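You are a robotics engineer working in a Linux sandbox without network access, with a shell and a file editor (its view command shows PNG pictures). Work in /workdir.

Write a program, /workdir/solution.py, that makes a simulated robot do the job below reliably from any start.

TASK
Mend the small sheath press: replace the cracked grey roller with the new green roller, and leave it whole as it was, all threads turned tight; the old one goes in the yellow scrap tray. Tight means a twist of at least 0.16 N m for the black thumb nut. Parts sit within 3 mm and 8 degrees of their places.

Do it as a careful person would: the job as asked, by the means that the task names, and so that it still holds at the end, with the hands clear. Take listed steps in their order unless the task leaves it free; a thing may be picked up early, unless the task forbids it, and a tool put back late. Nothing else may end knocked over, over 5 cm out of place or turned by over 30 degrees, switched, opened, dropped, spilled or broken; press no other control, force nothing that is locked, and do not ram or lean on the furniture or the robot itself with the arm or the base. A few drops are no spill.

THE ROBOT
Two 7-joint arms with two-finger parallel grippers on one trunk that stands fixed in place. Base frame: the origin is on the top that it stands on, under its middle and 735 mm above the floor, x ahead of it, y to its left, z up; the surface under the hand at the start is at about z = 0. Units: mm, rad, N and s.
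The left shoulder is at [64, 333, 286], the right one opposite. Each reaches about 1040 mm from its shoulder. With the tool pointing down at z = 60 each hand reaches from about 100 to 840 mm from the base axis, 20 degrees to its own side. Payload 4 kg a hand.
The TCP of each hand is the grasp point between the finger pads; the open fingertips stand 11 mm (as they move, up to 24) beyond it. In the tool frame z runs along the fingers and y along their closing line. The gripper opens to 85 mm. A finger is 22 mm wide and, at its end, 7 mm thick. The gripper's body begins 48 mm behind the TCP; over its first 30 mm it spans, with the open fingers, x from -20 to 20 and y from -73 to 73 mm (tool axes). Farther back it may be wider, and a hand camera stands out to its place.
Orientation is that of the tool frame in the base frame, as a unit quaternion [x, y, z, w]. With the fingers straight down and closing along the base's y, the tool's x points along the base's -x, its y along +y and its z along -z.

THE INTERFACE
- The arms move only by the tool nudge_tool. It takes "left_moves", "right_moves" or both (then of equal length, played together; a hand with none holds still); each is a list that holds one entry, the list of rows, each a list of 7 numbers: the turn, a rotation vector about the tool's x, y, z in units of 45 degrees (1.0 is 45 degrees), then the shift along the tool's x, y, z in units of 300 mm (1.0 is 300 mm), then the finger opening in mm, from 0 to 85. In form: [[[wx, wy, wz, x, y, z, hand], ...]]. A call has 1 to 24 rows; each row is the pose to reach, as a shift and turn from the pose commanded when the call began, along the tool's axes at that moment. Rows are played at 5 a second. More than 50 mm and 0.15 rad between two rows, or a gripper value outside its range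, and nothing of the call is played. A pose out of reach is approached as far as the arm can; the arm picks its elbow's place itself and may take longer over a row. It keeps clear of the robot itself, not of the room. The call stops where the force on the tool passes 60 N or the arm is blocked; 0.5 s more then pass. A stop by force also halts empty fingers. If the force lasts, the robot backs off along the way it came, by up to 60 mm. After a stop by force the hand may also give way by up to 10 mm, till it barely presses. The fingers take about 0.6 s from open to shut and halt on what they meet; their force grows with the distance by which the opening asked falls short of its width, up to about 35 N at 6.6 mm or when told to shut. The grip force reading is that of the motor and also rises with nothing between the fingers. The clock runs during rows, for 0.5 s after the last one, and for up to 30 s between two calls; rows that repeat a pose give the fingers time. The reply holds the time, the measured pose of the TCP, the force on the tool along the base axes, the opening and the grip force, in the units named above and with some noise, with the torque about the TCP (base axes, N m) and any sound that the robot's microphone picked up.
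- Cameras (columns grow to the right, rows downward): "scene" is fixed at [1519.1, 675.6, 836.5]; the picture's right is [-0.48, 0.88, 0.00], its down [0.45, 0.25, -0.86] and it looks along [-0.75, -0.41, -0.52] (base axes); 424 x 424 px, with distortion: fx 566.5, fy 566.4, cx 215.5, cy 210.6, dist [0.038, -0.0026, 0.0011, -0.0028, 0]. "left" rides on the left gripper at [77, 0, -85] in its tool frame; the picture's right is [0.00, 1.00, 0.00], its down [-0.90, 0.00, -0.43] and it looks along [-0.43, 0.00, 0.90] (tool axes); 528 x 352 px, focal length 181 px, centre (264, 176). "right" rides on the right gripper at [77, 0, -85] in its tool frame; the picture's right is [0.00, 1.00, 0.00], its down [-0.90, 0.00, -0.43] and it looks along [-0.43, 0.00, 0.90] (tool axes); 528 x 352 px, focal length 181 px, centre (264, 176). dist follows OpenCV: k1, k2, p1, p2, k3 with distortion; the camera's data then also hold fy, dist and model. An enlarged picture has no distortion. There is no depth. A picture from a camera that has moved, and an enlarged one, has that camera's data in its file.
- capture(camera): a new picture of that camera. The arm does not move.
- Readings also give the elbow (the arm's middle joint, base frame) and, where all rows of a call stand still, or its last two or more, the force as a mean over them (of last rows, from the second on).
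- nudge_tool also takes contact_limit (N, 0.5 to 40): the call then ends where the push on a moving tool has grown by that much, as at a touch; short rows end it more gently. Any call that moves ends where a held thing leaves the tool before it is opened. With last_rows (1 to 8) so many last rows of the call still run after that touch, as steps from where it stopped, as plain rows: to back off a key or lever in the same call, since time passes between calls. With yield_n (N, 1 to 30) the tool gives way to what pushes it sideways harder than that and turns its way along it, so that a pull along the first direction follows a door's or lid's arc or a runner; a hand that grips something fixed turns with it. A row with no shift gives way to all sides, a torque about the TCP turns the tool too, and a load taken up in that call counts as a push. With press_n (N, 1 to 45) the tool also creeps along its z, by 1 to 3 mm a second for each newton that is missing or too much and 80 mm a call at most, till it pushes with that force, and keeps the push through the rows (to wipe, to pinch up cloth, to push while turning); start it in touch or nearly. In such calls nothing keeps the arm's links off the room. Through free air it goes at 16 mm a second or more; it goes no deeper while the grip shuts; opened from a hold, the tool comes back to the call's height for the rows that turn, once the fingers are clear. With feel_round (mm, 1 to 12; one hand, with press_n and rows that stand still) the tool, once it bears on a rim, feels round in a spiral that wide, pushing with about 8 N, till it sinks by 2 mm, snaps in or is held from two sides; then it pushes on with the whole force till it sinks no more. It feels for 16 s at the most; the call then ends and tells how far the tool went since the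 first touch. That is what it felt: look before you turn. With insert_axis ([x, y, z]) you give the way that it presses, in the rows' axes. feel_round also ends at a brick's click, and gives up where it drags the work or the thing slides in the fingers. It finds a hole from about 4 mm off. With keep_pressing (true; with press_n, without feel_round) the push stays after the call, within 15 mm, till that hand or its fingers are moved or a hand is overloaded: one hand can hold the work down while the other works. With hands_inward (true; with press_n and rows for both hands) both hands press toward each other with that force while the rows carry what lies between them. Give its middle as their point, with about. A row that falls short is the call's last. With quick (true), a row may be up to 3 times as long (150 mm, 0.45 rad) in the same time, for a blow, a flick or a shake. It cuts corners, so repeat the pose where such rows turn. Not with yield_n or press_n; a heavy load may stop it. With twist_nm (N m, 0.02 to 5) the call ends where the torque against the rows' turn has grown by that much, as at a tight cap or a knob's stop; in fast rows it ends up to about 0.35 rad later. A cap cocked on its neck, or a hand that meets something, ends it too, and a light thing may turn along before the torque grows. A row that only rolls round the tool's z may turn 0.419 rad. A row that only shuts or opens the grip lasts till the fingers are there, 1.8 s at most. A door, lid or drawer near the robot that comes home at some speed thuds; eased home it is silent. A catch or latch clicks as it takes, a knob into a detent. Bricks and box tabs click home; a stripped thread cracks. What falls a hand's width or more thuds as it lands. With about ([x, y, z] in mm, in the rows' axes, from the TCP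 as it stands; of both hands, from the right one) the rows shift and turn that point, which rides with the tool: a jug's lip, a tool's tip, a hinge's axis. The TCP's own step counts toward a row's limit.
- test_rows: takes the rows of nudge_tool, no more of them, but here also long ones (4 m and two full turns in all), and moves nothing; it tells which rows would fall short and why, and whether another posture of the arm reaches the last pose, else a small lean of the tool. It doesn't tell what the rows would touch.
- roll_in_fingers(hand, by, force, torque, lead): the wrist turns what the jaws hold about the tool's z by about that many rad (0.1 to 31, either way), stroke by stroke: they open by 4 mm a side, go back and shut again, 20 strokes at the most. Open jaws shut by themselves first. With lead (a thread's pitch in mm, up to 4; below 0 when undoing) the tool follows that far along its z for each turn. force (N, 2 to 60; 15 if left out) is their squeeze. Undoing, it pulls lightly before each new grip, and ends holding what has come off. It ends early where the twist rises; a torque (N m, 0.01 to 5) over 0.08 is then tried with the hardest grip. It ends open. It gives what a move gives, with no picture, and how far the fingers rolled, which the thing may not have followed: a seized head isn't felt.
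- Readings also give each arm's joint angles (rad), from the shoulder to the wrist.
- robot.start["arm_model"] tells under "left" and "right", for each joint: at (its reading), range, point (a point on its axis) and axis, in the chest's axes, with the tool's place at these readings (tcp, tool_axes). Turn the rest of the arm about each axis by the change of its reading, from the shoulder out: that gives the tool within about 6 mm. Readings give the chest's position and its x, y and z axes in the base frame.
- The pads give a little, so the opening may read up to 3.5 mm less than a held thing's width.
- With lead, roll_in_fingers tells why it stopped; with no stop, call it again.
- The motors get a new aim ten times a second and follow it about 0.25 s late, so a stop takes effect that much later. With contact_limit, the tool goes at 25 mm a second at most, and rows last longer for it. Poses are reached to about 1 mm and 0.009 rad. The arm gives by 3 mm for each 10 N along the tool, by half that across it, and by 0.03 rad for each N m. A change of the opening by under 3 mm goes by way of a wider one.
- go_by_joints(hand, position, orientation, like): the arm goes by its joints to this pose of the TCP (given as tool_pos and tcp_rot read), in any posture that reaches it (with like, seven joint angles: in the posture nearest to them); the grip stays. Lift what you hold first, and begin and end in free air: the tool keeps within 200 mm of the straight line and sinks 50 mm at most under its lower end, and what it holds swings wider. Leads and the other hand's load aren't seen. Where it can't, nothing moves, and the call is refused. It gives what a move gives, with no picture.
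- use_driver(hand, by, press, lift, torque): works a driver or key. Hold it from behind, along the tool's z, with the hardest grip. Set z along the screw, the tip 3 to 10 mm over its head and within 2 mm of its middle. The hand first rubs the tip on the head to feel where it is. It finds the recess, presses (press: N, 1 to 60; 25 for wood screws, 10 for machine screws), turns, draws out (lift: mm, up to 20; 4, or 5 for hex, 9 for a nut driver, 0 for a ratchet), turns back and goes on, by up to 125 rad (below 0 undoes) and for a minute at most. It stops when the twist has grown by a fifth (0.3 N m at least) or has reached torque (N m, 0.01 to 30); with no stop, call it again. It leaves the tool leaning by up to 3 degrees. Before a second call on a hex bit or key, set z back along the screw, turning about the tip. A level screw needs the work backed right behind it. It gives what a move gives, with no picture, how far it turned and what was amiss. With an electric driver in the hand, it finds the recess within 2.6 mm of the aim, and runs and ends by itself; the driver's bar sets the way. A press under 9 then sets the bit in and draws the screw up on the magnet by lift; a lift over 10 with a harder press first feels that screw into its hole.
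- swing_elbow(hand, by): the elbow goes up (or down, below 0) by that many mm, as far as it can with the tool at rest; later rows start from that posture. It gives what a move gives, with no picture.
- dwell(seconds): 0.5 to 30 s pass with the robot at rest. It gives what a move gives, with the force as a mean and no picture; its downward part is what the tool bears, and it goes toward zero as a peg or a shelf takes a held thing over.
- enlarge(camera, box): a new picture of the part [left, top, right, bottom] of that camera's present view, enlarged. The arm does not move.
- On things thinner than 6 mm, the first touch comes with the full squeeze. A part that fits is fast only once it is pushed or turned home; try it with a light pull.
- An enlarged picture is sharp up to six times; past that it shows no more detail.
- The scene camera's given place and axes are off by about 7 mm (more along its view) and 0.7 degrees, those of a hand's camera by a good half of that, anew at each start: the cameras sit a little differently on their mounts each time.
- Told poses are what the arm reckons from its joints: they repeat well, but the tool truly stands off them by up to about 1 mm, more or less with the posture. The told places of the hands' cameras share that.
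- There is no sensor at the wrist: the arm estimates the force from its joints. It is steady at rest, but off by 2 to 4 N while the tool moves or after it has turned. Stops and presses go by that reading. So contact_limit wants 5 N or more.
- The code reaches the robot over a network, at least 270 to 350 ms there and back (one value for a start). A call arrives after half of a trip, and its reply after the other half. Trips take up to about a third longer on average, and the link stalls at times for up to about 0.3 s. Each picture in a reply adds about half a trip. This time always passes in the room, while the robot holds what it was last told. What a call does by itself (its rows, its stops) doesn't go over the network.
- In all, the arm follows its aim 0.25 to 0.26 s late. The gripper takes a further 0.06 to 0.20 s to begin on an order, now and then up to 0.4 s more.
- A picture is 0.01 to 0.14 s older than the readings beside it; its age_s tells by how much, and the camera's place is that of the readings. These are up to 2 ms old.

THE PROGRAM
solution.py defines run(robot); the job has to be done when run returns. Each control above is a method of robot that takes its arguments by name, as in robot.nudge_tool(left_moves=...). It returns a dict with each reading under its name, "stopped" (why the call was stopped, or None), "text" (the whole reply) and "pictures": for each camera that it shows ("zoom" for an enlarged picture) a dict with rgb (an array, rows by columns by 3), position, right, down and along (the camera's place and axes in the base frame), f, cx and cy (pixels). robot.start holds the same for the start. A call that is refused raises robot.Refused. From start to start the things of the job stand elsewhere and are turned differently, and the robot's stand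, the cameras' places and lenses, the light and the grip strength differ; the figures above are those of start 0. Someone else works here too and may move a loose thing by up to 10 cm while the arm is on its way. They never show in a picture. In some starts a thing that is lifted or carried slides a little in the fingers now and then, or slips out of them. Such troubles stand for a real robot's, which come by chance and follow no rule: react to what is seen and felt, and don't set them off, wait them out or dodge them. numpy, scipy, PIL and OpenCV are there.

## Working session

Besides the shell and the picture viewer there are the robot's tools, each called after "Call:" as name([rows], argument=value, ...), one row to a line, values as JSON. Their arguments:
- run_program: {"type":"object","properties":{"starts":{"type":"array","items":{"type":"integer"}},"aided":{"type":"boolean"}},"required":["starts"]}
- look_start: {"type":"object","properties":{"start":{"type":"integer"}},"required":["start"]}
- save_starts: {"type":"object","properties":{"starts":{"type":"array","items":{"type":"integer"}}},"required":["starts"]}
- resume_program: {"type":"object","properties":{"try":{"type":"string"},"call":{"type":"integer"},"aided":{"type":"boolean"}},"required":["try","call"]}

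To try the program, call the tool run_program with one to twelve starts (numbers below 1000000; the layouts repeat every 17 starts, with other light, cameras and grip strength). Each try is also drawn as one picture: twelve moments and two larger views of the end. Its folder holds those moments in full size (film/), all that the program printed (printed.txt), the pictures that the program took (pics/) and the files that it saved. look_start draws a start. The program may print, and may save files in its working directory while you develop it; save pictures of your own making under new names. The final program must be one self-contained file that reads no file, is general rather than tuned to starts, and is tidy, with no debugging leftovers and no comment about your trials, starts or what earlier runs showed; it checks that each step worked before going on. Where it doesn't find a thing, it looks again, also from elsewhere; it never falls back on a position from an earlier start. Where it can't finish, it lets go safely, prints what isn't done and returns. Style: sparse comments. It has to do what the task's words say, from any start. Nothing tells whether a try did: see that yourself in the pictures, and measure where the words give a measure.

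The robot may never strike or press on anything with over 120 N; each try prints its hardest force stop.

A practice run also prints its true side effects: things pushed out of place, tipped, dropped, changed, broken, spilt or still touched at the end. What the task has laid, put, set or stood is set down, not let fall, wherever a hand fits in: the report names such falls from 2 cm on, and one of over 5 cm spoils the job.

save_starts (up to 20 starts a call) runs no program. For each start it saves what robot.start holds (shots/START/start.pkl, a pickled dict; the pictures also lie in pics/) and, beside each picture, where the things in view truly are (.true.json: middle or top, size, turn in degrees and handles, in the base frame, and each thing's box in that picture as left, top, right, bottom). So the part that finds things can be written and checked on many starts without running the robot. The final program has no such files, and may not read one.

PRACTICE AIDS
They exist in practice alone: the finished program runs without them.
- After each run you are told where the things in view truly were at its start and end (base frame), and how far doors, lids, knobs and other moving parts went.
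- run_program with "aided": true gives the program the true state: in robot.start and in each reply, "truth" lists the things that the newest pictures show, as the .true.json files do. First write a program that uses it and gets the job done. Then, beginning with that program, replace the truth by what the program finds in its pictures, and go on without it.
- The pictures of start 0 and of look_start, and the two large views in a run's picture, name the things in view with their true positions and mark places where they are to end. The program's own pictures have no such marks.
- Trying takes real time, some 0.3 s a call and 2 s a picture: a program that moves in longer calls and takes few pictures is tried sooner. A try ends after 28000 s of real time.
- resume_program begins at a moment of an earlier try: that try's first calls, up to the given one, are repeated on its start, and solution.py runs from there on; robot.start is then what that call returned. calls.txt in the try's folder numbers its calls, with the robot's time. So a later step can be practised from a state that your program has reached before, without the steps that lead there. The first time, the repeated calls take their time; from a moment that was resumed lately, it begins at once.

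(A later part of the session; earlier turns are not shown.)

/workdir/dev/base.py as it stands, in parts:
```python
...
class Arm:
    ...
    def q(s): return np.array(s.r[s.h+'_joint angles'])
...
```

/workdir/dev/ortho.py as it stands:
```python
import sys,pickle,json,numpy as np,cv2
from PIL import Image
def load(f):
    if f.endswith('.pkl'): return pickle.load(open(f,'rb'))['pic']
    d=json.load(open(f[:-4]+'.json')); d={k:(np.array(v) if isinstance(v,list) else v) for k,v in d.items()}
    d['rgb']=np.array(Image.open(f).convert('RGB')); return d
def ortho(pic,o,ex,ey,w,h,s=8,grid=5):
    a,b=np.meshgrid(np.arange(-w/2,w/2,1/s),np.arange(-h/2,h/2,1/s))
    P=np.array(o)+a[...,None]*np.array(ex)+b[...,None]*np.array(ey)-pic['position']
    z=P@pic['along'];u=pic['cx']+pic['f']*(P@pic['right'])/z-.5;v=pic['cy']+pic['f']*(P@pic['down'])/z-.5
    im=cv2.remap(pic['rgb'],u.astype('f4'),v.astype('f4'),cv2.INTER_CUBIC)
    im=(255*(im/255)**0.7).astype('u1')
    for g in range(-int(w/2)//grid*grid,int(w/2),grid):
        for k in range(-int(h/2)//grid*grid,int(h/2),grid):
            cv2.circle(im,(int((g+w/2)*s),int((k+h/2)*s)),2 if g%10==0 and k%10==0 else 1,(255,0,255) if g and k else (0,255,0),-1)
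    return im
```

View /tmp/a.png

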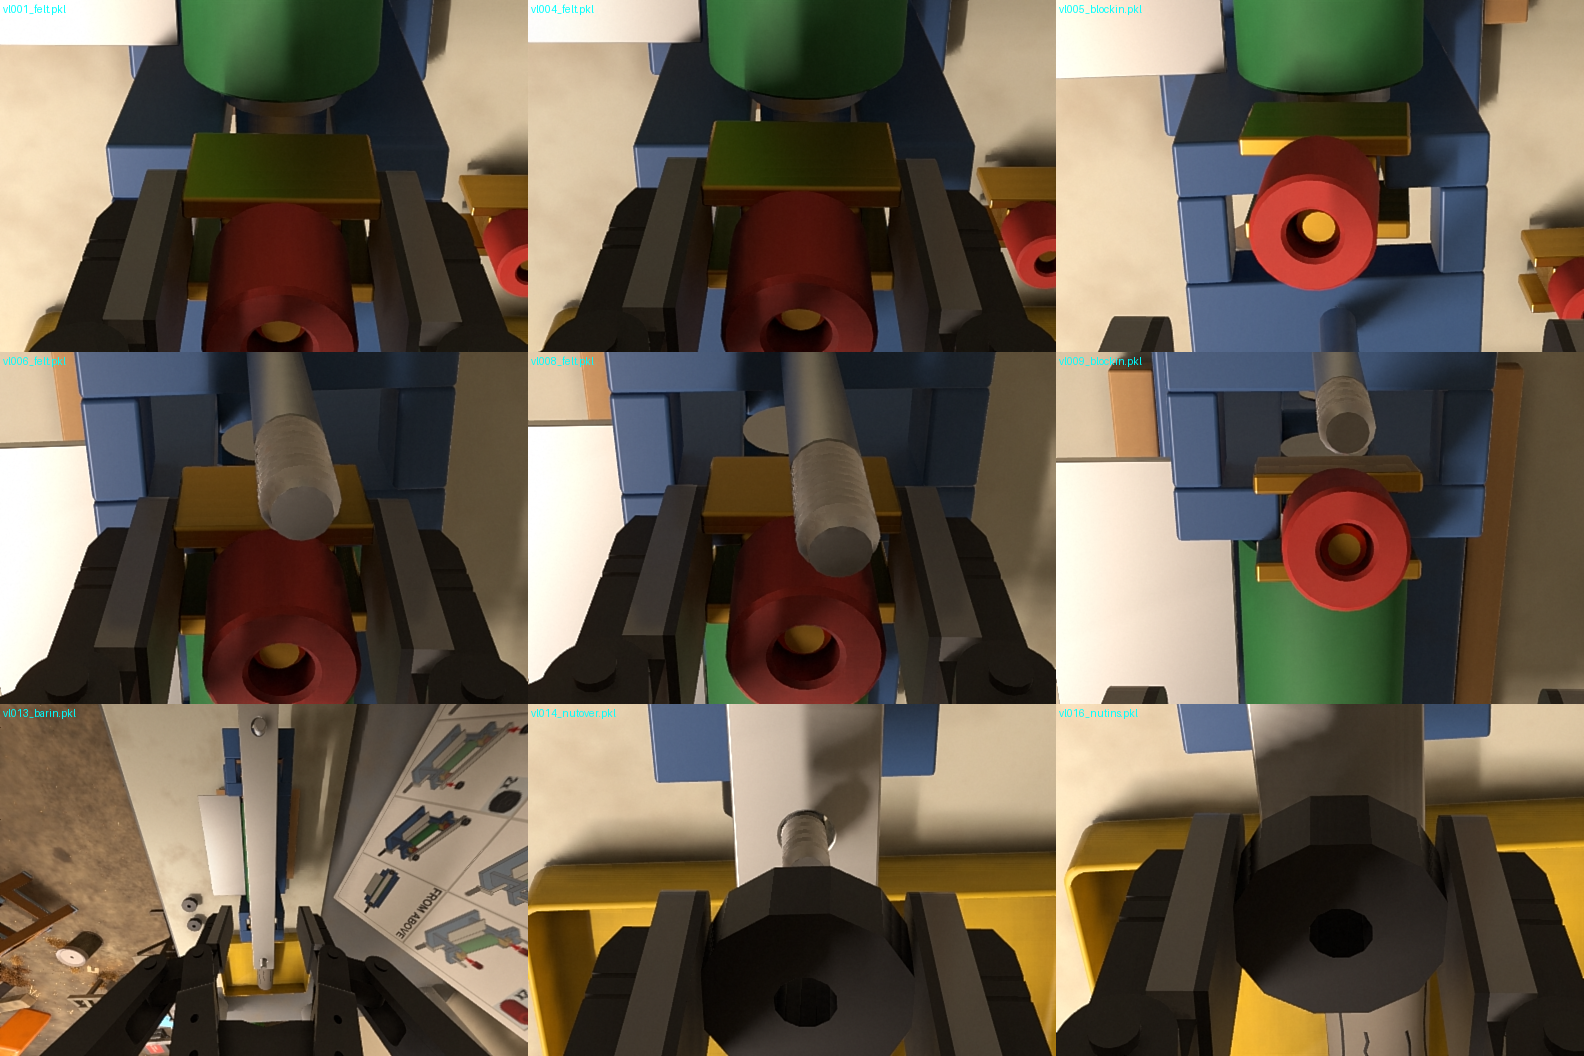

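```bash
cd /workdir; python3 - <<'E'
import sys;sys.path.insert(0,'/workdir/dev')
from ortho import *
a=ortho(load('runs/008_start0/vl001_green.pkl'),[880,180,34],[0,-1,0],[-1,0,0],200,200,s=3.2,grid=10)
b=ortho(load('runs/007_start0/vl021_empty.pkl'),[580,179,22],[0,-1,0],[-1,0,0],400,400,s=1.6,grid=20)
c=ortho(load('runs/003_start0/pics/015_left.png'),[480,179,100],[1,0,0],[0,0,-1],240,240,s=640/240,grid=10)[:640,:640]
e=ortho(load('runs/003_start0/pics/011_left.png'),[580,240,16],[1,0,0],[0,-1,0],320,320,s=2,grid=10)
Image.fromarray(np.vstack([np.hstack([a[:640,:640],b[:640,:640]]),np.hstack([c,e])])).save('/tmp/a.png')
E
```

```text
(no output)
```

View /tmp/a.png

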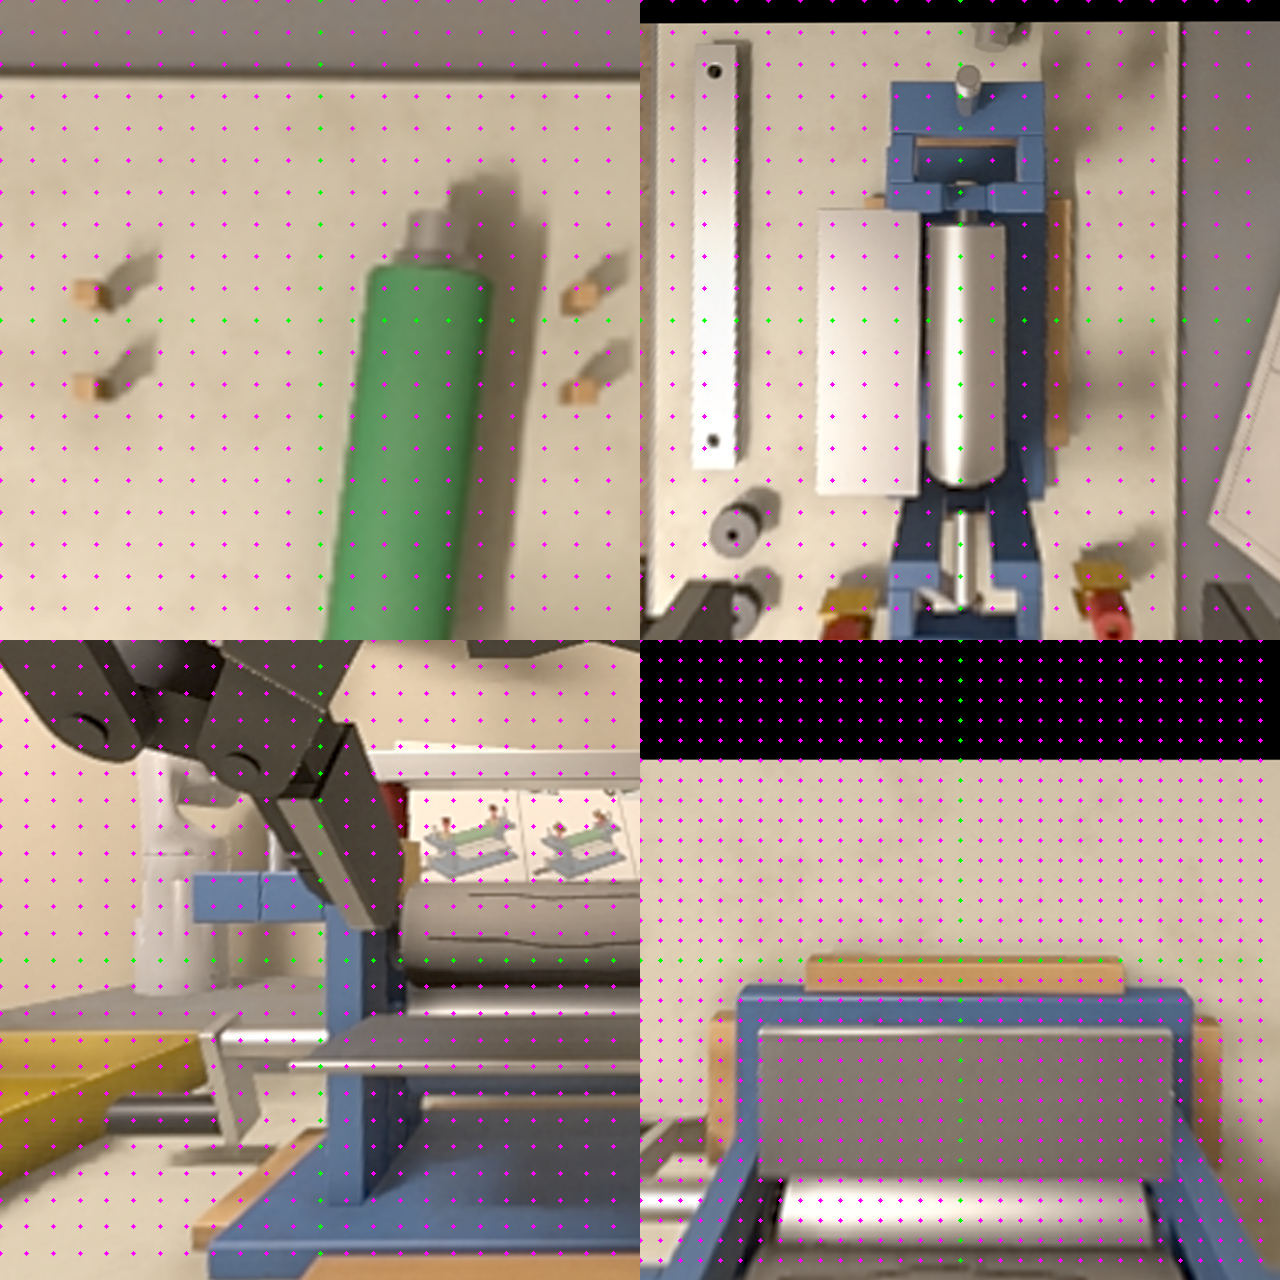

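```bash
cd /workdir; ls; ls dev runs shots; cat dev/base.py
```

```text
dev
mont.py
pics
runs
shots
show_truth.py
solution.py
start0
vm.py
dev:
base.py
e1.py
e2.py
e3.py
e4.py
e5.py
e6.py
ortho.py

runs:
002_start0
003_start0
004_start0
005_start0
006_start0
007_start0
008_start0
009_start0

shots:
0
1
10
11
12
13
14
15
16
2
3
4
5
6
7
8
9
import numpy as np, pickle, cv2
from scipy.spatial.transform import Rotation as Rot
np.set_printoptions(precision=1,suppress=True,linewidth=200)

def down(yaw=180, pitch=0, roll=0):
    return (Rot.from_euler('z',yaw,degrees=True)*Rot.from_euler('y',pitch,degrees=True)*Rot.from_euler('x',roll,degrees=True)).as_matrix()@np.diag([-1.,1,-1])
def rz(a): return Rot.from_rotvec([0,0,a]).as_matrix()
class Arm:
    def __init__(s,robot,h='left'):
        s.robot=robot;s.h=h;s.r=robot.start;s.g=85;s.n=0;s.sync()
    @property
    def p(s): return np.array(s.r[s.h+'_tool_pos'],float)
    @property
    def R(s): return Rot.from_quat(s.r[s.h+'_tcp_rot']).as_matrix()
    @property
    def q(s): return np.array(s.r[s.h+'_joint angles'])
    def sync(s): s.cp,s.cR,s.k=s.p,s.R,1
    def say(s,tag=''):
        r=s.r;h=s.h
        extra=[l[:200] for l in r['text'].split('\n') if not l.startswith(('right_','left_','chest','clock','left joints','right joints','stopped in'))]
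        e=Rot.from_matrix(s.R@np.diag([-1.,1,-1])).as_euler('ZYX',degrees=True)
        print(tag,r['clock'],s.p,e,'F',r[h+'_ft_force'],'Tz',r[h+'_ft_torque'][2],'w',r[h+'_grip_width'],r[h+'_grip_force'],'q7',s.q[6],(r['stopped'] or '')[:60],*extra)
    def play(s,poses,tag=None,free=True,**kw):
        while poses:
            part,poses=poses[:24],poses[24:]
            rows=[];prev=np.zeros(3)
            for p,R,g in part:
                w=Rot.from_matrix(s.cR.T@R).as_rotvec()
                n=np.linalg.norm(w)
                if n>1e-6:
                    alt=w*(1-2*np.pi/n)
                    if np.linalg.norm(alt-prev)<np.linalg.norm(w-prev): w=alt
                prev=w
                rows.append([*(w/(np.pi/4)),*(s.cR.T@(p-s.cp)/300),g])
            s.r=s.robot.nudge_tool(**{s.h+'_moves':[rows]},**kw)
            s.g=part[-1][2]
            if s.r['stopped'] and 'lies on the row' in s.r['stopped'] and 'twist_nm' not in kw and 'press_n' not in kw:
                d=part[-1][0]-s.cp
                s.cp=s.cp+d*((s.p-s.cp)@d)/(d@d); free=False; break
            if s.r['stopped'] or 'out of reach' in s.r['text'] or 'press_n' in kw or 'yield_n' in kw:
                s.sync();free=False;break
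            s.cp,s.cR=part[-1][:2]
        if free:
            s.k+=1
            s.cp=s.cp+(s.p-s.cp)/s.k
            s.cR=s.cR@Rot.from_rotvec(Rot.from_matrix(s.cR.T@s.R).as_rotvec()/s.k).as_matrix()
        if tag: s.say(tag)
    def line(s,p0,R0,p,R,g,step=45,q7=None):
        D=R0.T@R
        ax=np.cross([0,0,1],D[:,2]);n=np.linalg.norm(ax)
        sw=ax/n*np.arctan2(n,D[2,2]) if n>1e-9 else np.zeros(3)
        T=Rot.from_rotvec(-sw).as_matrix()@D
        tw=np.arctan2(T[1,0],T[0,0])
        q7=s.q[6] if q7 is None else q7
        if abs(q7+tw)>3.1: tw-=2*np.pi*np.sign(q7+tw)
        n=int(max(np.linalg.norm(p-p0)/step,np.hypot(tw,np.linalg.norm(sw))/0.14))+1
        return [(p0+(p-p0)*k/n,R0@Rot.from_rotvec(sw*k/n).as_matrix()@rz(tw*k/n),g) for k in range(1,n+1)]
    def go(s,p=None,R=None,g=None,step=45,tag=None,**kw):
        p=s.cp if p is None else np.array(p,float); R=s.cR if R is None else R
        s.play(s.line(s.cp,s.cR,p,R,s.g if g is None else g,step),tag,**kw)
    def rel(s,d,**kw): s.go(s.cp+d,**kw)
    def spin(s,a,dz=0,g=None,rate=0.41,tag=None,**kw):
        n=int(abs(a)/rate)+1
        s.play([(s.cp+[0,0,dz*k/n],s.cR@rz(a*k/n),s.g if g is None else g) for k in range(1,n+1)],tag,free=False,**kw)
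    def grip(s,g,tag='grip'):
        s.play([(s.cp,s.cR,g)],tag,free=False)
    def call(s,name,**kw):
        s.r=getattr(s.robot,name)(**kw); s.say(name)
        if name!='dwell': s.sync()
    def keep(s,r,tag):
        pic=list(r['pictures'].values())[0]
        s.n+=1
        s.truth=r.get('truth')
        pickle.dump(dict(pic=pic,p=s.p,R=s.R,w=s.r[s.h+'_grip_width'],q=s.q,truth=r.get('truth'),tag=tag),open(f'v{s.h[0]}{s.n:03d}_{tag}.pkl','wb'))
        return pic
    def tell(s,*names):
        print('   truth',[(t['name'][-6:],t['centre'],t['yaw'],t['tilt']) for t in s.truth if any(n in t['name'] for n in names)])
    def shot(s,tag='full',cam=None):
        return s.keep(s.robot.capture(camera=cam or s.h),tag)
    def zoom(s,P,w,tag='zoom'):
        p,R=s.p,s.R
        c=p+R@[77,0,-85]; d=np.array(P)-c
        u=264+181*(d@(R@[0,1,0]))/(d@(R@[-.43,0,.903])); v=176+181*(d@(R@[-.903,0,-.43]))/(d@(R@[-.43,0,.903]))
        u=np.clip(u,w/2,528-w/2);v=np.clip(v,w/3,352-w/3)
        return s.keep(s.robot.enlarge(camera=s.h,box=[int(x) for x in [u-w/2,v-w/3,u+w/2,v+w/3]]),tag)
    def scene(s,P,w,tag='scene'):
        c=s.robot.start['pictures'].get('scene') or SC
        d=np.array(P)-c['position'];u=c['cx']+c['f']*(d@c['right'])/(d@c['along']);v=c['cy']+c['f']*(d@c['down'])/(d@c['along'])
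        return s.keep(s.robot.enlarge(camera='scene',box=[int(x) for x in [u-w/2,v-w/2,u+w/2,v+w/2]]),tag)
SC=dict(position=np.array([1519.1,675.6,836.5]),right=np.array([-0.4838,0.8752,0]),down=np.array([0.4527,0.2503,-0.8558]),along=np.array([-0.749,-0.414,-0.5173]),f=566.5,cx=215.5,cy=210.6)
```

```bash
cd /workdir; cat dev/e6.py; cat dev/ortho.py; cat vm.py; cat show_truth.py
```

```text
def run(robot):
    a=Arm(robot); a.g=0
    def lower(p,tag,lim=6,step=3):
        a.go(p,contact_limit=lim,step=step,tag=tag)
    def feel(n,w,tag):
        a.play([(a.cp,a.cR,0)]*2,tag,press_n=n,feel_round=w)
    def rub(n,pts,tag):
        a.play([(a.cp+[x,y,0],a.cR,0) for x,y in pts],tag,press_n=n)
    def up(z):
        a.go([a.cp[0],a.cp[1],z],step=5,contact_limit=15)
    R=down(180)
    x=502
    a.go([x,179,180],R)
    for d in [(0,1.5),(1.5,-2.5)]:
        a.go([x+d[0],179+d[1],172]);lower([x+d[0],179+d[1],148],f'ins{d}');feel(10,3,'feel');a.zoom([x,179,135],130,'felt');a.tell('block');up(175)
    for d in [(0,1.0),(0,-2.5)]:
        a.go([x+d[0],179+d[1],172]);lower([x+d[0],179+d[1],148],f'ins{d}')
        rub(4,[(0,-np.sign(d[1])*k*0.3) for k in range(1,11)],'rub');lower(a.cp-[0,0,20],'on',10);a.zoom([x,179,135],130,'felt');a.tell('block');up(175)
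    a.go([x,178.3,172]);lower([x,178.3,148],'ins');feel(10,3,'feel')
    if a.p[2]<158: a.grip(48)
    else: return
    a.rel([0,0,70]);a.zoom([x,179,140],100,'blockin');a.tell('block','spring')
    src=[419,95.2];x=658
    a.go([*src,240],g=50);a.go([*src,90]);lower([*src,50.5],'at',8,8);a.grip(0);a.go([*src,240]);a.go([x,179,240]);a.go([x,179,175])
    for d in [(2,0),(-2,1),(0,-0.7)]:
        up(175);a.go([x+d[0],179+d[1],172]);lower([x+d[0],179+d[1],148],f'ins{d}');feel(10,3,'feel');a.zoom([x,179,135],130,'felt');a.tell('block')
    if a.p[2]<158: a.grip(48)
    else: return
    a.rel([0,0,70]);a.zoom([x,179,140],100,'blockin');a.tell('block','spring')
    a.go([620,335,230],g=45);a.go([620,335,70]);lower([620,335,37.8],'at',8,8);a.grip(0);a.go([620,335,230]);a.go([580,179,230])
    for d in [(1.5,1),(-2,-2),(0,-0.8)]:
        up(216);a.go([580+d[0],179+d[1],216]);lower([580+d[0],179+d[1],183],f'ins{d}');feel(10,3,'feel');a.shot('ins');a.tell('bar')
    if a.p[2]<192: a.grip(45)
    else: return
    a.rel([0,0,60]);a.shot('barin');a.tell('bar','spring','block')
    a.go([450,320.2,240],g=50);a.go([450,320.2,70]);lower([450,320.2,38.5],'at',8,8);a.grip(0);a.go([450,320.2,240]);a.go([465,179,240]);a.go([465,179,225]);a.zoom([465,179,190],110,'nutover');a.tell('nut')
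    for d in [(2,1),(-1,-2)]:
        up(216);a.go([465+d[0],179+d[1],216]);lower([465+d[0],179+d[1],200],f'ins{d}',6,2);feel(8,3,'feel');a.zoom([465,179,190],110,'nutins');a.tell('nut')
    a.call('roll_in_fingers',hand='left',by=6.28,lead=1.5,torque=0.3);a.zoom([465,179,190],110,'nutins');a.tell('nut')
    for i in range(7):
        a.spin(-2.6-a.q[6],g=42,tag='back')
        a.grip(0,None)
        a.spin(5.6,dz=-1.5*5.6/6.283,tag='do',twist_nm=0.25)
        stop=a.r['stopped']
        a.zoom([465,179,190],110,'nutins');a.tell('nut','bar')
        a.grip(42,None)
        if stop and a.p[2]<203: break
    a.spin(-1-a.q[6],g=42,tag='back')
    a.call('roll_in_fingers',hand='left',by=6.28,lead=1.5,torque=0.3);a.zoom([465,179,190],110,'nutins');a.tell('nut','bar')
import sys,pickle,json,numpy as np,cv2
from PIL import Image
def load(f):
    if f.endswith('.pkl'): return pickle.load(open(f,'rb'))['pic']
    d=json.load(open(f[:-4]+'.json')); d={k:(np.array(v) if isinstance(v,list) else v) for k,v in d.items()}
    d['rgb']=np.array(Image.open(f).convert('RGB')); return d
def ortho(pic,o,ex,ey,w,h,s=8,grid=5):
    a,b=np.meshgrid(np.arange(-w/2,w/2,1/s),np.arange(-h/2,h/2,1/s))
    P=np.array(o)+a[...,None]*np.array(ex)+b[...,None]*np.array(ey)-pic['position']
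    z=P@pic['along'];u=pic['cx']+pic['f']*(P@pic['right'])/z-.5;v=pic['cy']+pic['f']*(P@pic['down'])/z-.5
    im=cv2.remap(pic['rgb'],u.astype('f4'),v.astype('f4'),cv2.INTER_CUBIC)
    im=(255*(im/255)**0.7).astype('u1')
    for g in range(-int(w/2)//grid*grid,int(w/2),grid):
        for k in range(-int(h/2)//grid*grid,int(h/2),grid):
            cv2.circle(im,(int((g+w/2)*s),int((k+h/2)*s)),2 if g%10==0 and k%10==0 else 1,(255,0,255) if g and k else (0,255,0),-1)
    return im
import sys,pickle
from PIL import Image,ImageDraw
out,n,sc=sys.argv[1],int(sys.argv[2]),float(sys.argv[3]);files=sys.argv[4:]
ims=[Image.fromarray(pickle.load(open(f,'rb'))['pic']['rgb']) for f in files]
ims=[i.resize((int(i.width*sc),int(i.height*sc)),Image.LANCZOS) for i in ims]
w=max(i.width for i in ims);h=max(i.height for i in ims)
m=Image.new('RGB',(w*min(n,len(ims)),h*((len(ims)+n-1)//n)))
for k,(i,f) in enumerate(zip(ims,files)):
    ImageDraw.Draw(i).text((3,3),f.split('/')[-1],fill=(0,255,255)); m.paste(i,((k%n)*w,(k//n)*h))
m.save(out)
import json,glob,pickle,sys
for s in map(int,sys.argv[1:]):
    th={}
    d=pickle.load(open(f'shots/{s}/start.pkl','rb'))
    print('---',s,d['left_tool_pos'],d['right_tool_pos'],d['pictures']['scene']['position'],d['chest position'])
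    seen=set()
    for c in ['scene','left','right']:
        for t in json.load(open(f'shots/{s}/pics/000_{c}.true.json'))['things']:
            k=(t['name'],str(t.get('centre',t.get('top'))))
            if k in seen: continue
            seen.add(k)
            if t['name'] in('red rubber spring','mangle scrap'): continue
            print('  ',t['name'],t.get('centre',t.get('top')),t.get('size'),t.get('yaw'),t.get('tilt'),t.get('foot_top_z'))
```

```bash
cd /workdir; python3 show_truth.py 0 9 14; ls start0/pics; ls runs/009_start0 runs/009_start0/pics | head -80; cat shots/0/pics/000_scene.true.json | head -c 3000
```

```text
--- 0 [308.8, 214.9, 454.5] [368.4, -72.4, 393.9] [1519.1  675.6  836.5] [-0.1, 0.1, 285.9]
   green roller [831.0, 156.0, 32.0] [167.0, 40.0, 40.0] 174.0 0 [12.0, 52.0]
   brass bearing block [658.0, 179.0, 138.0] [21.0, 32.0, 42.0] -180.0 3 [117.0, 160.0]
   brass bearing block [502.0, 179.0, 138.0] [21.0, 32.0, 42.0] -180.0 3 [117.0, 160.0]
   top bar [580.0, 179.0, 168.0] [264.0, 26.0, 10.0] 180.0 3 [163.0, 174.0]
   black thumb nut [695.0, 179.0, 182.0] [30.0, 30.0, 16.0] -180.0 0 [174.0, 190.0]
   black thumb nut [465.0, 179.0, 182.0] [30.0, 30.0, 16.0] -180.0 0 [174.0, 190.0]
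   cracked grey roller [580.0, 178.0, 108.0] [167.0, 40.0, 40.0] -180.0 6 [86.0, 130.0]
   sheath press leaflet [619.0, -134.0, 133.0] [420.0, 193.0, 265.0] 163.0 0 [0.0, 265.0]
   yellow scrap tray [265.0, 168.0, 27.0] [190.0, 220.0, 30.0] -180.0 0 [12.0, 42.0]
--- 9 [278.4, 253.5, 458.6] [371.7, -59.3, 443.3] [1391.6  722.3  459.6] [0.2, 0.0, 285.8]
   green roller [973.0, 195.0, 31.0] [167.0, 40.0, 40.0] 170.0 10 [-3.0, 65.0]
   brass bearing block [658.0, 179.0, 139.0] [21.0, 32.0, 42.0] -180.0 1 [117.0, 160.0]
   brass bearing block [502.0, 179.0, 139.0] [21.0, 32.0, 42.0] -180.0 1 [117.0, 160.0]
   top bar [580.0, 179.0, 169.0] [264.0, 26.0, 10.0] -180.0 1 [163.0, 174.0]
   black thumb nut [695.0, 179.0, 182.0] [30.0, 30.0, 16.0] -180.0 0 [174.0, 190.0]
   black thumb nut [465.0, 179.0, 182.0] [30.0, 30.0, 16.0] -180.0 0 [174.0, 190.0]
   cracked grey roller [580.0, 178.0, 108.0] [167.0, 40.0, 40.0] -180.0 1 [88.0, 128.0]
   yellow scrap tray [265.0, 168.0, 27.0] [190.0, 220.0, 30.0] -180.0 0 [12.0, 42.0]
--- 14 [292.9, 236.0, 447.6] [369.6, -68.5, 414.7] [1424.8  440.8  513.1] [-0.0, -0.1, 285.7]
   green roller [945.0, 182.0, 32.0] [167.0, 40.0, 40.0] -78.0 0 [12.0, 52.0]
   brass bearing block [658.0, 179.0, 139.0] [21.0, 32.0, 42.0] -180.0 1 [117.0, 160.0]
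   brass bearing block [502.0, 179.0, 139.0] [21.0, 32.0, 42.0] -180.0 2 [117.0, 160.0]
   top bar [580.0, 179.0, 169.0] [264.0, 26.0, 10.0] -180.0 1 [163.0, 174.0]
   black thumb nut [695.0, 179.0, 182.0] [30.0, 30.0, 16.0] -180.0 0 [174.0, 190.0]
   black thumb nut [465.0, 179.0, 182.0] [30.0, 30.0, 16.0] -180.0 0 [174.0, 190.0]
   cracked grey roller [580.0, 178.0, 108.0] [167.0, 40.0, 40.0] -180.0 1 [88.0, 128.0]
   sheath press leaflet [607.0, -112.0, 133.0] [420.0, 193.0, 265.0] 171.0 0 [0.0, 265.0]
   yellow scrap tray [265.0, 168.0, 27.0] [190.0, 220.0, 30.0] -180.0 0 [12.0, 42.0]
000_left.json
000_left.png
000_right.json
000_right.png
000_scene.json
000_scene.png
runs/009_start0:
calls.txt
film
film.png
pics
printed.txt
solution.py
vl001_felt.pkl
vl002_felt.pkl
vl003_felt.pkl
vl004_felt.pkl
vl005_blockin.pkl
vl006_felt.pkl
vl007_felt.pkl
vl008_felt.pkl
vl009_blockin.pkl
vl010_ins.pkl
vl011_ins.pkl
vl012_ins.pkl
vl013_barin.pkl
vl014_nutover.pkl
vl015_nutins.pkl
vl016_nutins.pkl
vl017_nutins.pkl
vl018_nutins.pkl
vl019_nutins.pkl
vl020_nutins.pkl
vl021_nutins.pkl
vl022_nutins.pkl
vl023_nutins.pkl
vl024_nutins.pkl
vl025_nutins.pkl

runs/009_start0/pics:
263_zoom.json
263_zoom.png
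268_zoom.json
268_zoom.png
274_zoom.json
274_zoom.png
280_zoom.json
280_zoom.png
286_zoom.json
286_zoom.png
294_zoom.json
294_zoom.png
306_zoom.json
306_zoom.png
312_zoom.json
312_zoom.png
317_zoom.json
317_zoom.png
320_zoom.json
320_zoom.png
332_left.json
332_left.png
337_left.json
337_left.png
342_left.json
342_left.png
346_left.json
346_left.png
354_zoom.json
354_zoom.png
359_zoom.json
359_zoom.png
365_zoom.json
365_zoom.png
367_zoom.json
367_zoom.png
371_zoom.json
371_zoom.png
376_zoom.json
376_zoom.png
382_zoom.json
382_zoom.png
387_zoom.json
387_zoom.png
392_zoom.json
392_zoom.png
{"time_s": 0.0, "things": [{"name": "green roller", "centre": [831.0, 156.0, 32.0], "size": [167.0, 40.0, 40.0], "yaw": 174.0, "tilt": 0, "foot_top_z": [12.0, 52.0], "box": [129, 303, 190, 359]}, {"name": "brass bearing block", "centre": [658.0, 179.0, 138.0], "size": [21.0, 32.0, 42.0], "yaw": -180.0, "tilt": 3, "foot_top_z": [117.0, 160.0], "box": [206, 244, 222, 258]}, {"name": "red rubber spring", "centre": [658.0, 180.0, 153.0], "size": [22.0, 21.0, 20.0], "yaw": -180.0, "tilt": 3, "foot_top_z": [143.0, 164.0], "box": [211, 239, 219, 248]}, {"name": "brass bearing block", "centre": [502.0, 179.0, 138.0], "size": [21.0, 32.0, 42.0], "yaw": -180.0, "tilt": 3, "foot_top_z": [117.0, 160.0], "box": [238, 211, 254, 223]}, {"name": "red rubber spring", "centre": [502.0, 180.0, 153.0], "size": [22.0, 21.0, 20.0], "yaw": 180.0, "tilt": 3, "foot_top_z": [143.0, 164.0], "box": [244, 206, 251, 214]}, {"name": "top bar", "centre": [580.0, 179.0, 168.0], "size": [264.0, 26.0, 10.0], "yaw": 180.0, "tilt": 3, "foot_top_z": [163.0, 174.0], "box": [194, 192, 262, 252]}, {"name": "black thumb nut", "centre": [695.0, 179.0, 182.0], "size": [30.0, 30.0, 16.0], "yaw": -180.0, "tilt": 0, "foot_top_z": [174.0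, 190.0], "box": [197, 231, 211, 244]}, {"name": "black thumb nut", "centre": [465.0, 179.0, 182.0], "size": [30.0, 30.0, 16.0], "yaw": -180.0, "tilt": 0, "foot_top_z": [174.0, 190.0], "box": [247, 185, 260, 195]}, {"name": "cracked grey roller", "centre": [580.0, 178.0, 108.0], "size": [167.0, 40.0, 40.0], "yaw": -180.0, "tilt": 6, "foot_top_z": [86.0, 130.0], "box": [208, 220, 250, 259]}, {"name": "mangle scrap", "top": [265.0, 169.0, 16.0], "size": [184.0, 214.0], "yaw": -180.0}, {"name": "sheath press leaflet", "centre": [619.0, -134.0, 133.0], "size": [420.0, 193.0, 265.0], "yaw": 163.0, "tilt": 0, "foot_top_z": [0.0, 265.0], "box": [4, 123, 200, 305]}, {"name": "yellow scrap tray", "centre": [265.0, 168.0, 27.0], "size": [190.0, 220.0, 30.0], "yaw": -180.0, "tilt": 0, "foot_top_z": [12.0, 42.0], "box": [230, 181, 329, 238]}]}
```

View /workdir/start0/pics/000_scene.png

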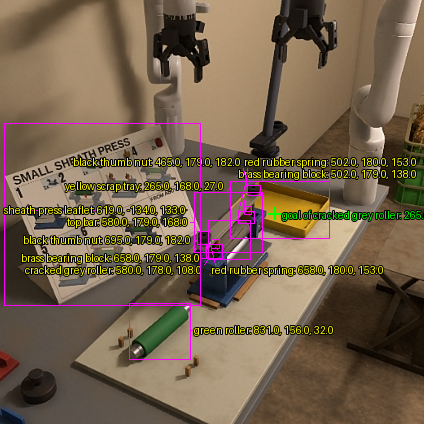

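View /workdir/start0/pics/000_left.png

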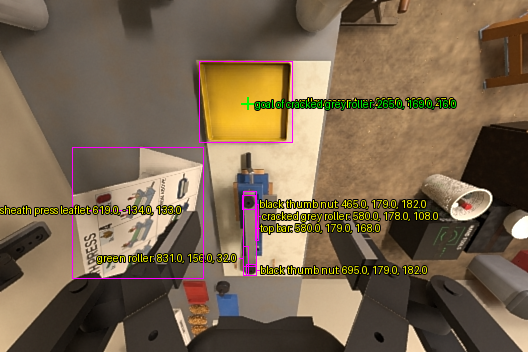

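```bash
cd /workdir; python3 - <<'E'
import pickle,numpy as np
from PIL import Image
ims=[];sc=[]
for s in range(17):
    d=pickle.load(open(f'shots/{s}/start.pkl','rb'))
    p=d['pictures']['left'];q=d['pictures']['scene']
    from scipy.spatial.transform import Rotation as Rot
    R=Rot.from_quat(d['left_tcp_rot']).as_matrix()
    print(s,p['rgb'].shape,round(p['f'],1),p['cx'],p['cy'],p.get('dist'),np.round(R.T@(np.array(p['position'])-d['left_tool_pos']),1),np.round(R.T@p['along'],3),'|',q['rgb'].shape,round(q['f']),q.get('dist') is not None, d['left_tcp_rot'])
    ims.append(Image.fromarray(p['rgb']).crop((130,30,400,330)))
m=Image.new('RGB',(270*6,300*3))
for k,i in enumerate(ims): m.paste(i,((k%6)*270,(k//6)*300))
m.save('pics/m.png')
E
```

```text
0 (352, 528, 3) 180.8 264.0 176.0 None [ 76.7   0.  -85.1] [-0.429 -0.003  0.903] | (424, 424, 3) 566 True [0.0, 1.0, 0.0, 0.001]
1 (352, 528, 3) 180.8 264.0 176.0 None [ 76.8   0.5 -85. ] [-0.43  -0.     0.903] | (424, 424, 3) 566 True [0.001, 1.0, -0.001, 0.0]
2 (352, 528, 3) 180.8 264.0 176.0 None [ 76.7   0.1 -85.1] [-0.43   0.001  0.903] | (424, 424, 3) 443 True [-0.001, 1.0, 0.0, 0.001]
3 (352, 528, 3) 180.8 264.0 176.0 None [ 77.1  -0.2 -85.1] [-0.429 -0.001  0.903] | (424, 424, 3) 470 True [0.0, 1.0, 0.0, 0.0]
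4 (352, 528, 3) 180.8 264.0 176.0 None [ 76.9  -0.1 -85. ] [-0.43   0.002  0.903] | (424, 424, 3) 566 True [-0.001, 1.0, -0.001, 0.0]
5 (352, 528, 3) 180.8 264.0 176.0 None [ 76.9   0.4 -85.2] [-0.43  -0.001  0.903] | (424, 424, 3) 562 True [0.0, 1.0, 0.0, 0.002]
6 (352, 528, 3) 180.8 264.0 176.0 None [ 76.9  -0.1 -84.7] [-0.43   0.     0.903] | (424, 424, 3) 457 True [0.0, 1.0, -0.001, 0.0]
7 (352, 528, 3) 180.8 264.0 176.0 None [ 77.    0.1 -84.9] [-0.431  0.     0.902] | (424, 424, 3) 416 True [0.0, 1.0, 0.0, -0.001]
8 (352, 528, 3) 180.8 264.0 176.0 None [ 77.   -0.1 -84.8] [-0.431 -0.001  0.902] | (424, 424, 3) 566 True [0.0, 1.0, 0.0, 0.0]
9 (352, 528, 3) 180.8 264.0 176.0 None [ 76.7  -0.1 -84.9] [-0.429  0.002  0.903] | (424, 424, 3) 484 True [-0.001, 1.0, 0.0, 0.0]
10 (352, 528, 3) 180.8 264.0 176.0 None [ 77.1  -0.  -85.1] [-0.429  0.     0.903] | (424, 424, 3) 398 True [0.001, 1.0, -0.001, 0.001]
11 (352, 528, 3) 180.8 264.0 176.0 None [ 76.6  -0.  -85.2] [-0.43  -0.001  0.903] | (424, 424, 3) 429 True [0.001, 1.0, 0.003, 0.001]
12 (352, 528, 3) 180.8 264.0 176.0 None [ 77.   0. -85.] [-0.43  -0.001  0.903] | (424, 424, 3) 422 True [-0.001, 1.0, 0.001, 0.001]
13 (352, 528, 3) 180.8 264.0 176.0 None [ 77.   -0.  -85.2] [-0.43   0.001  0.903] | (424, 424, 3) 453 True [-0.001, 1.0, -0.001, -0.001]
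14 (352, 528, 3) 180.8 264.0 176.0 None [ 76.4   0.  -85.1] [-0.431  0.001  0.902] | (424, 424, 3) 427 True [0.0, 1.0, 0.0, 0.0]
15 (352, 528, 3) 180.8 264.0 176.0 None [ 76.9  -0.4 -85. ] [-0.431  0.002  0.902] | (424, 424, 3) 452 True [0.001, 1.0, 0.0, 0.0]
16 (352, 528, 3) 180.8 264.0 176.0 None [ 77.    0.1 -84.8] [-0.429  0.     0.903] | (424, 424, 3) 440 True [0.001, 1.0, 0.0, 0.0]
```

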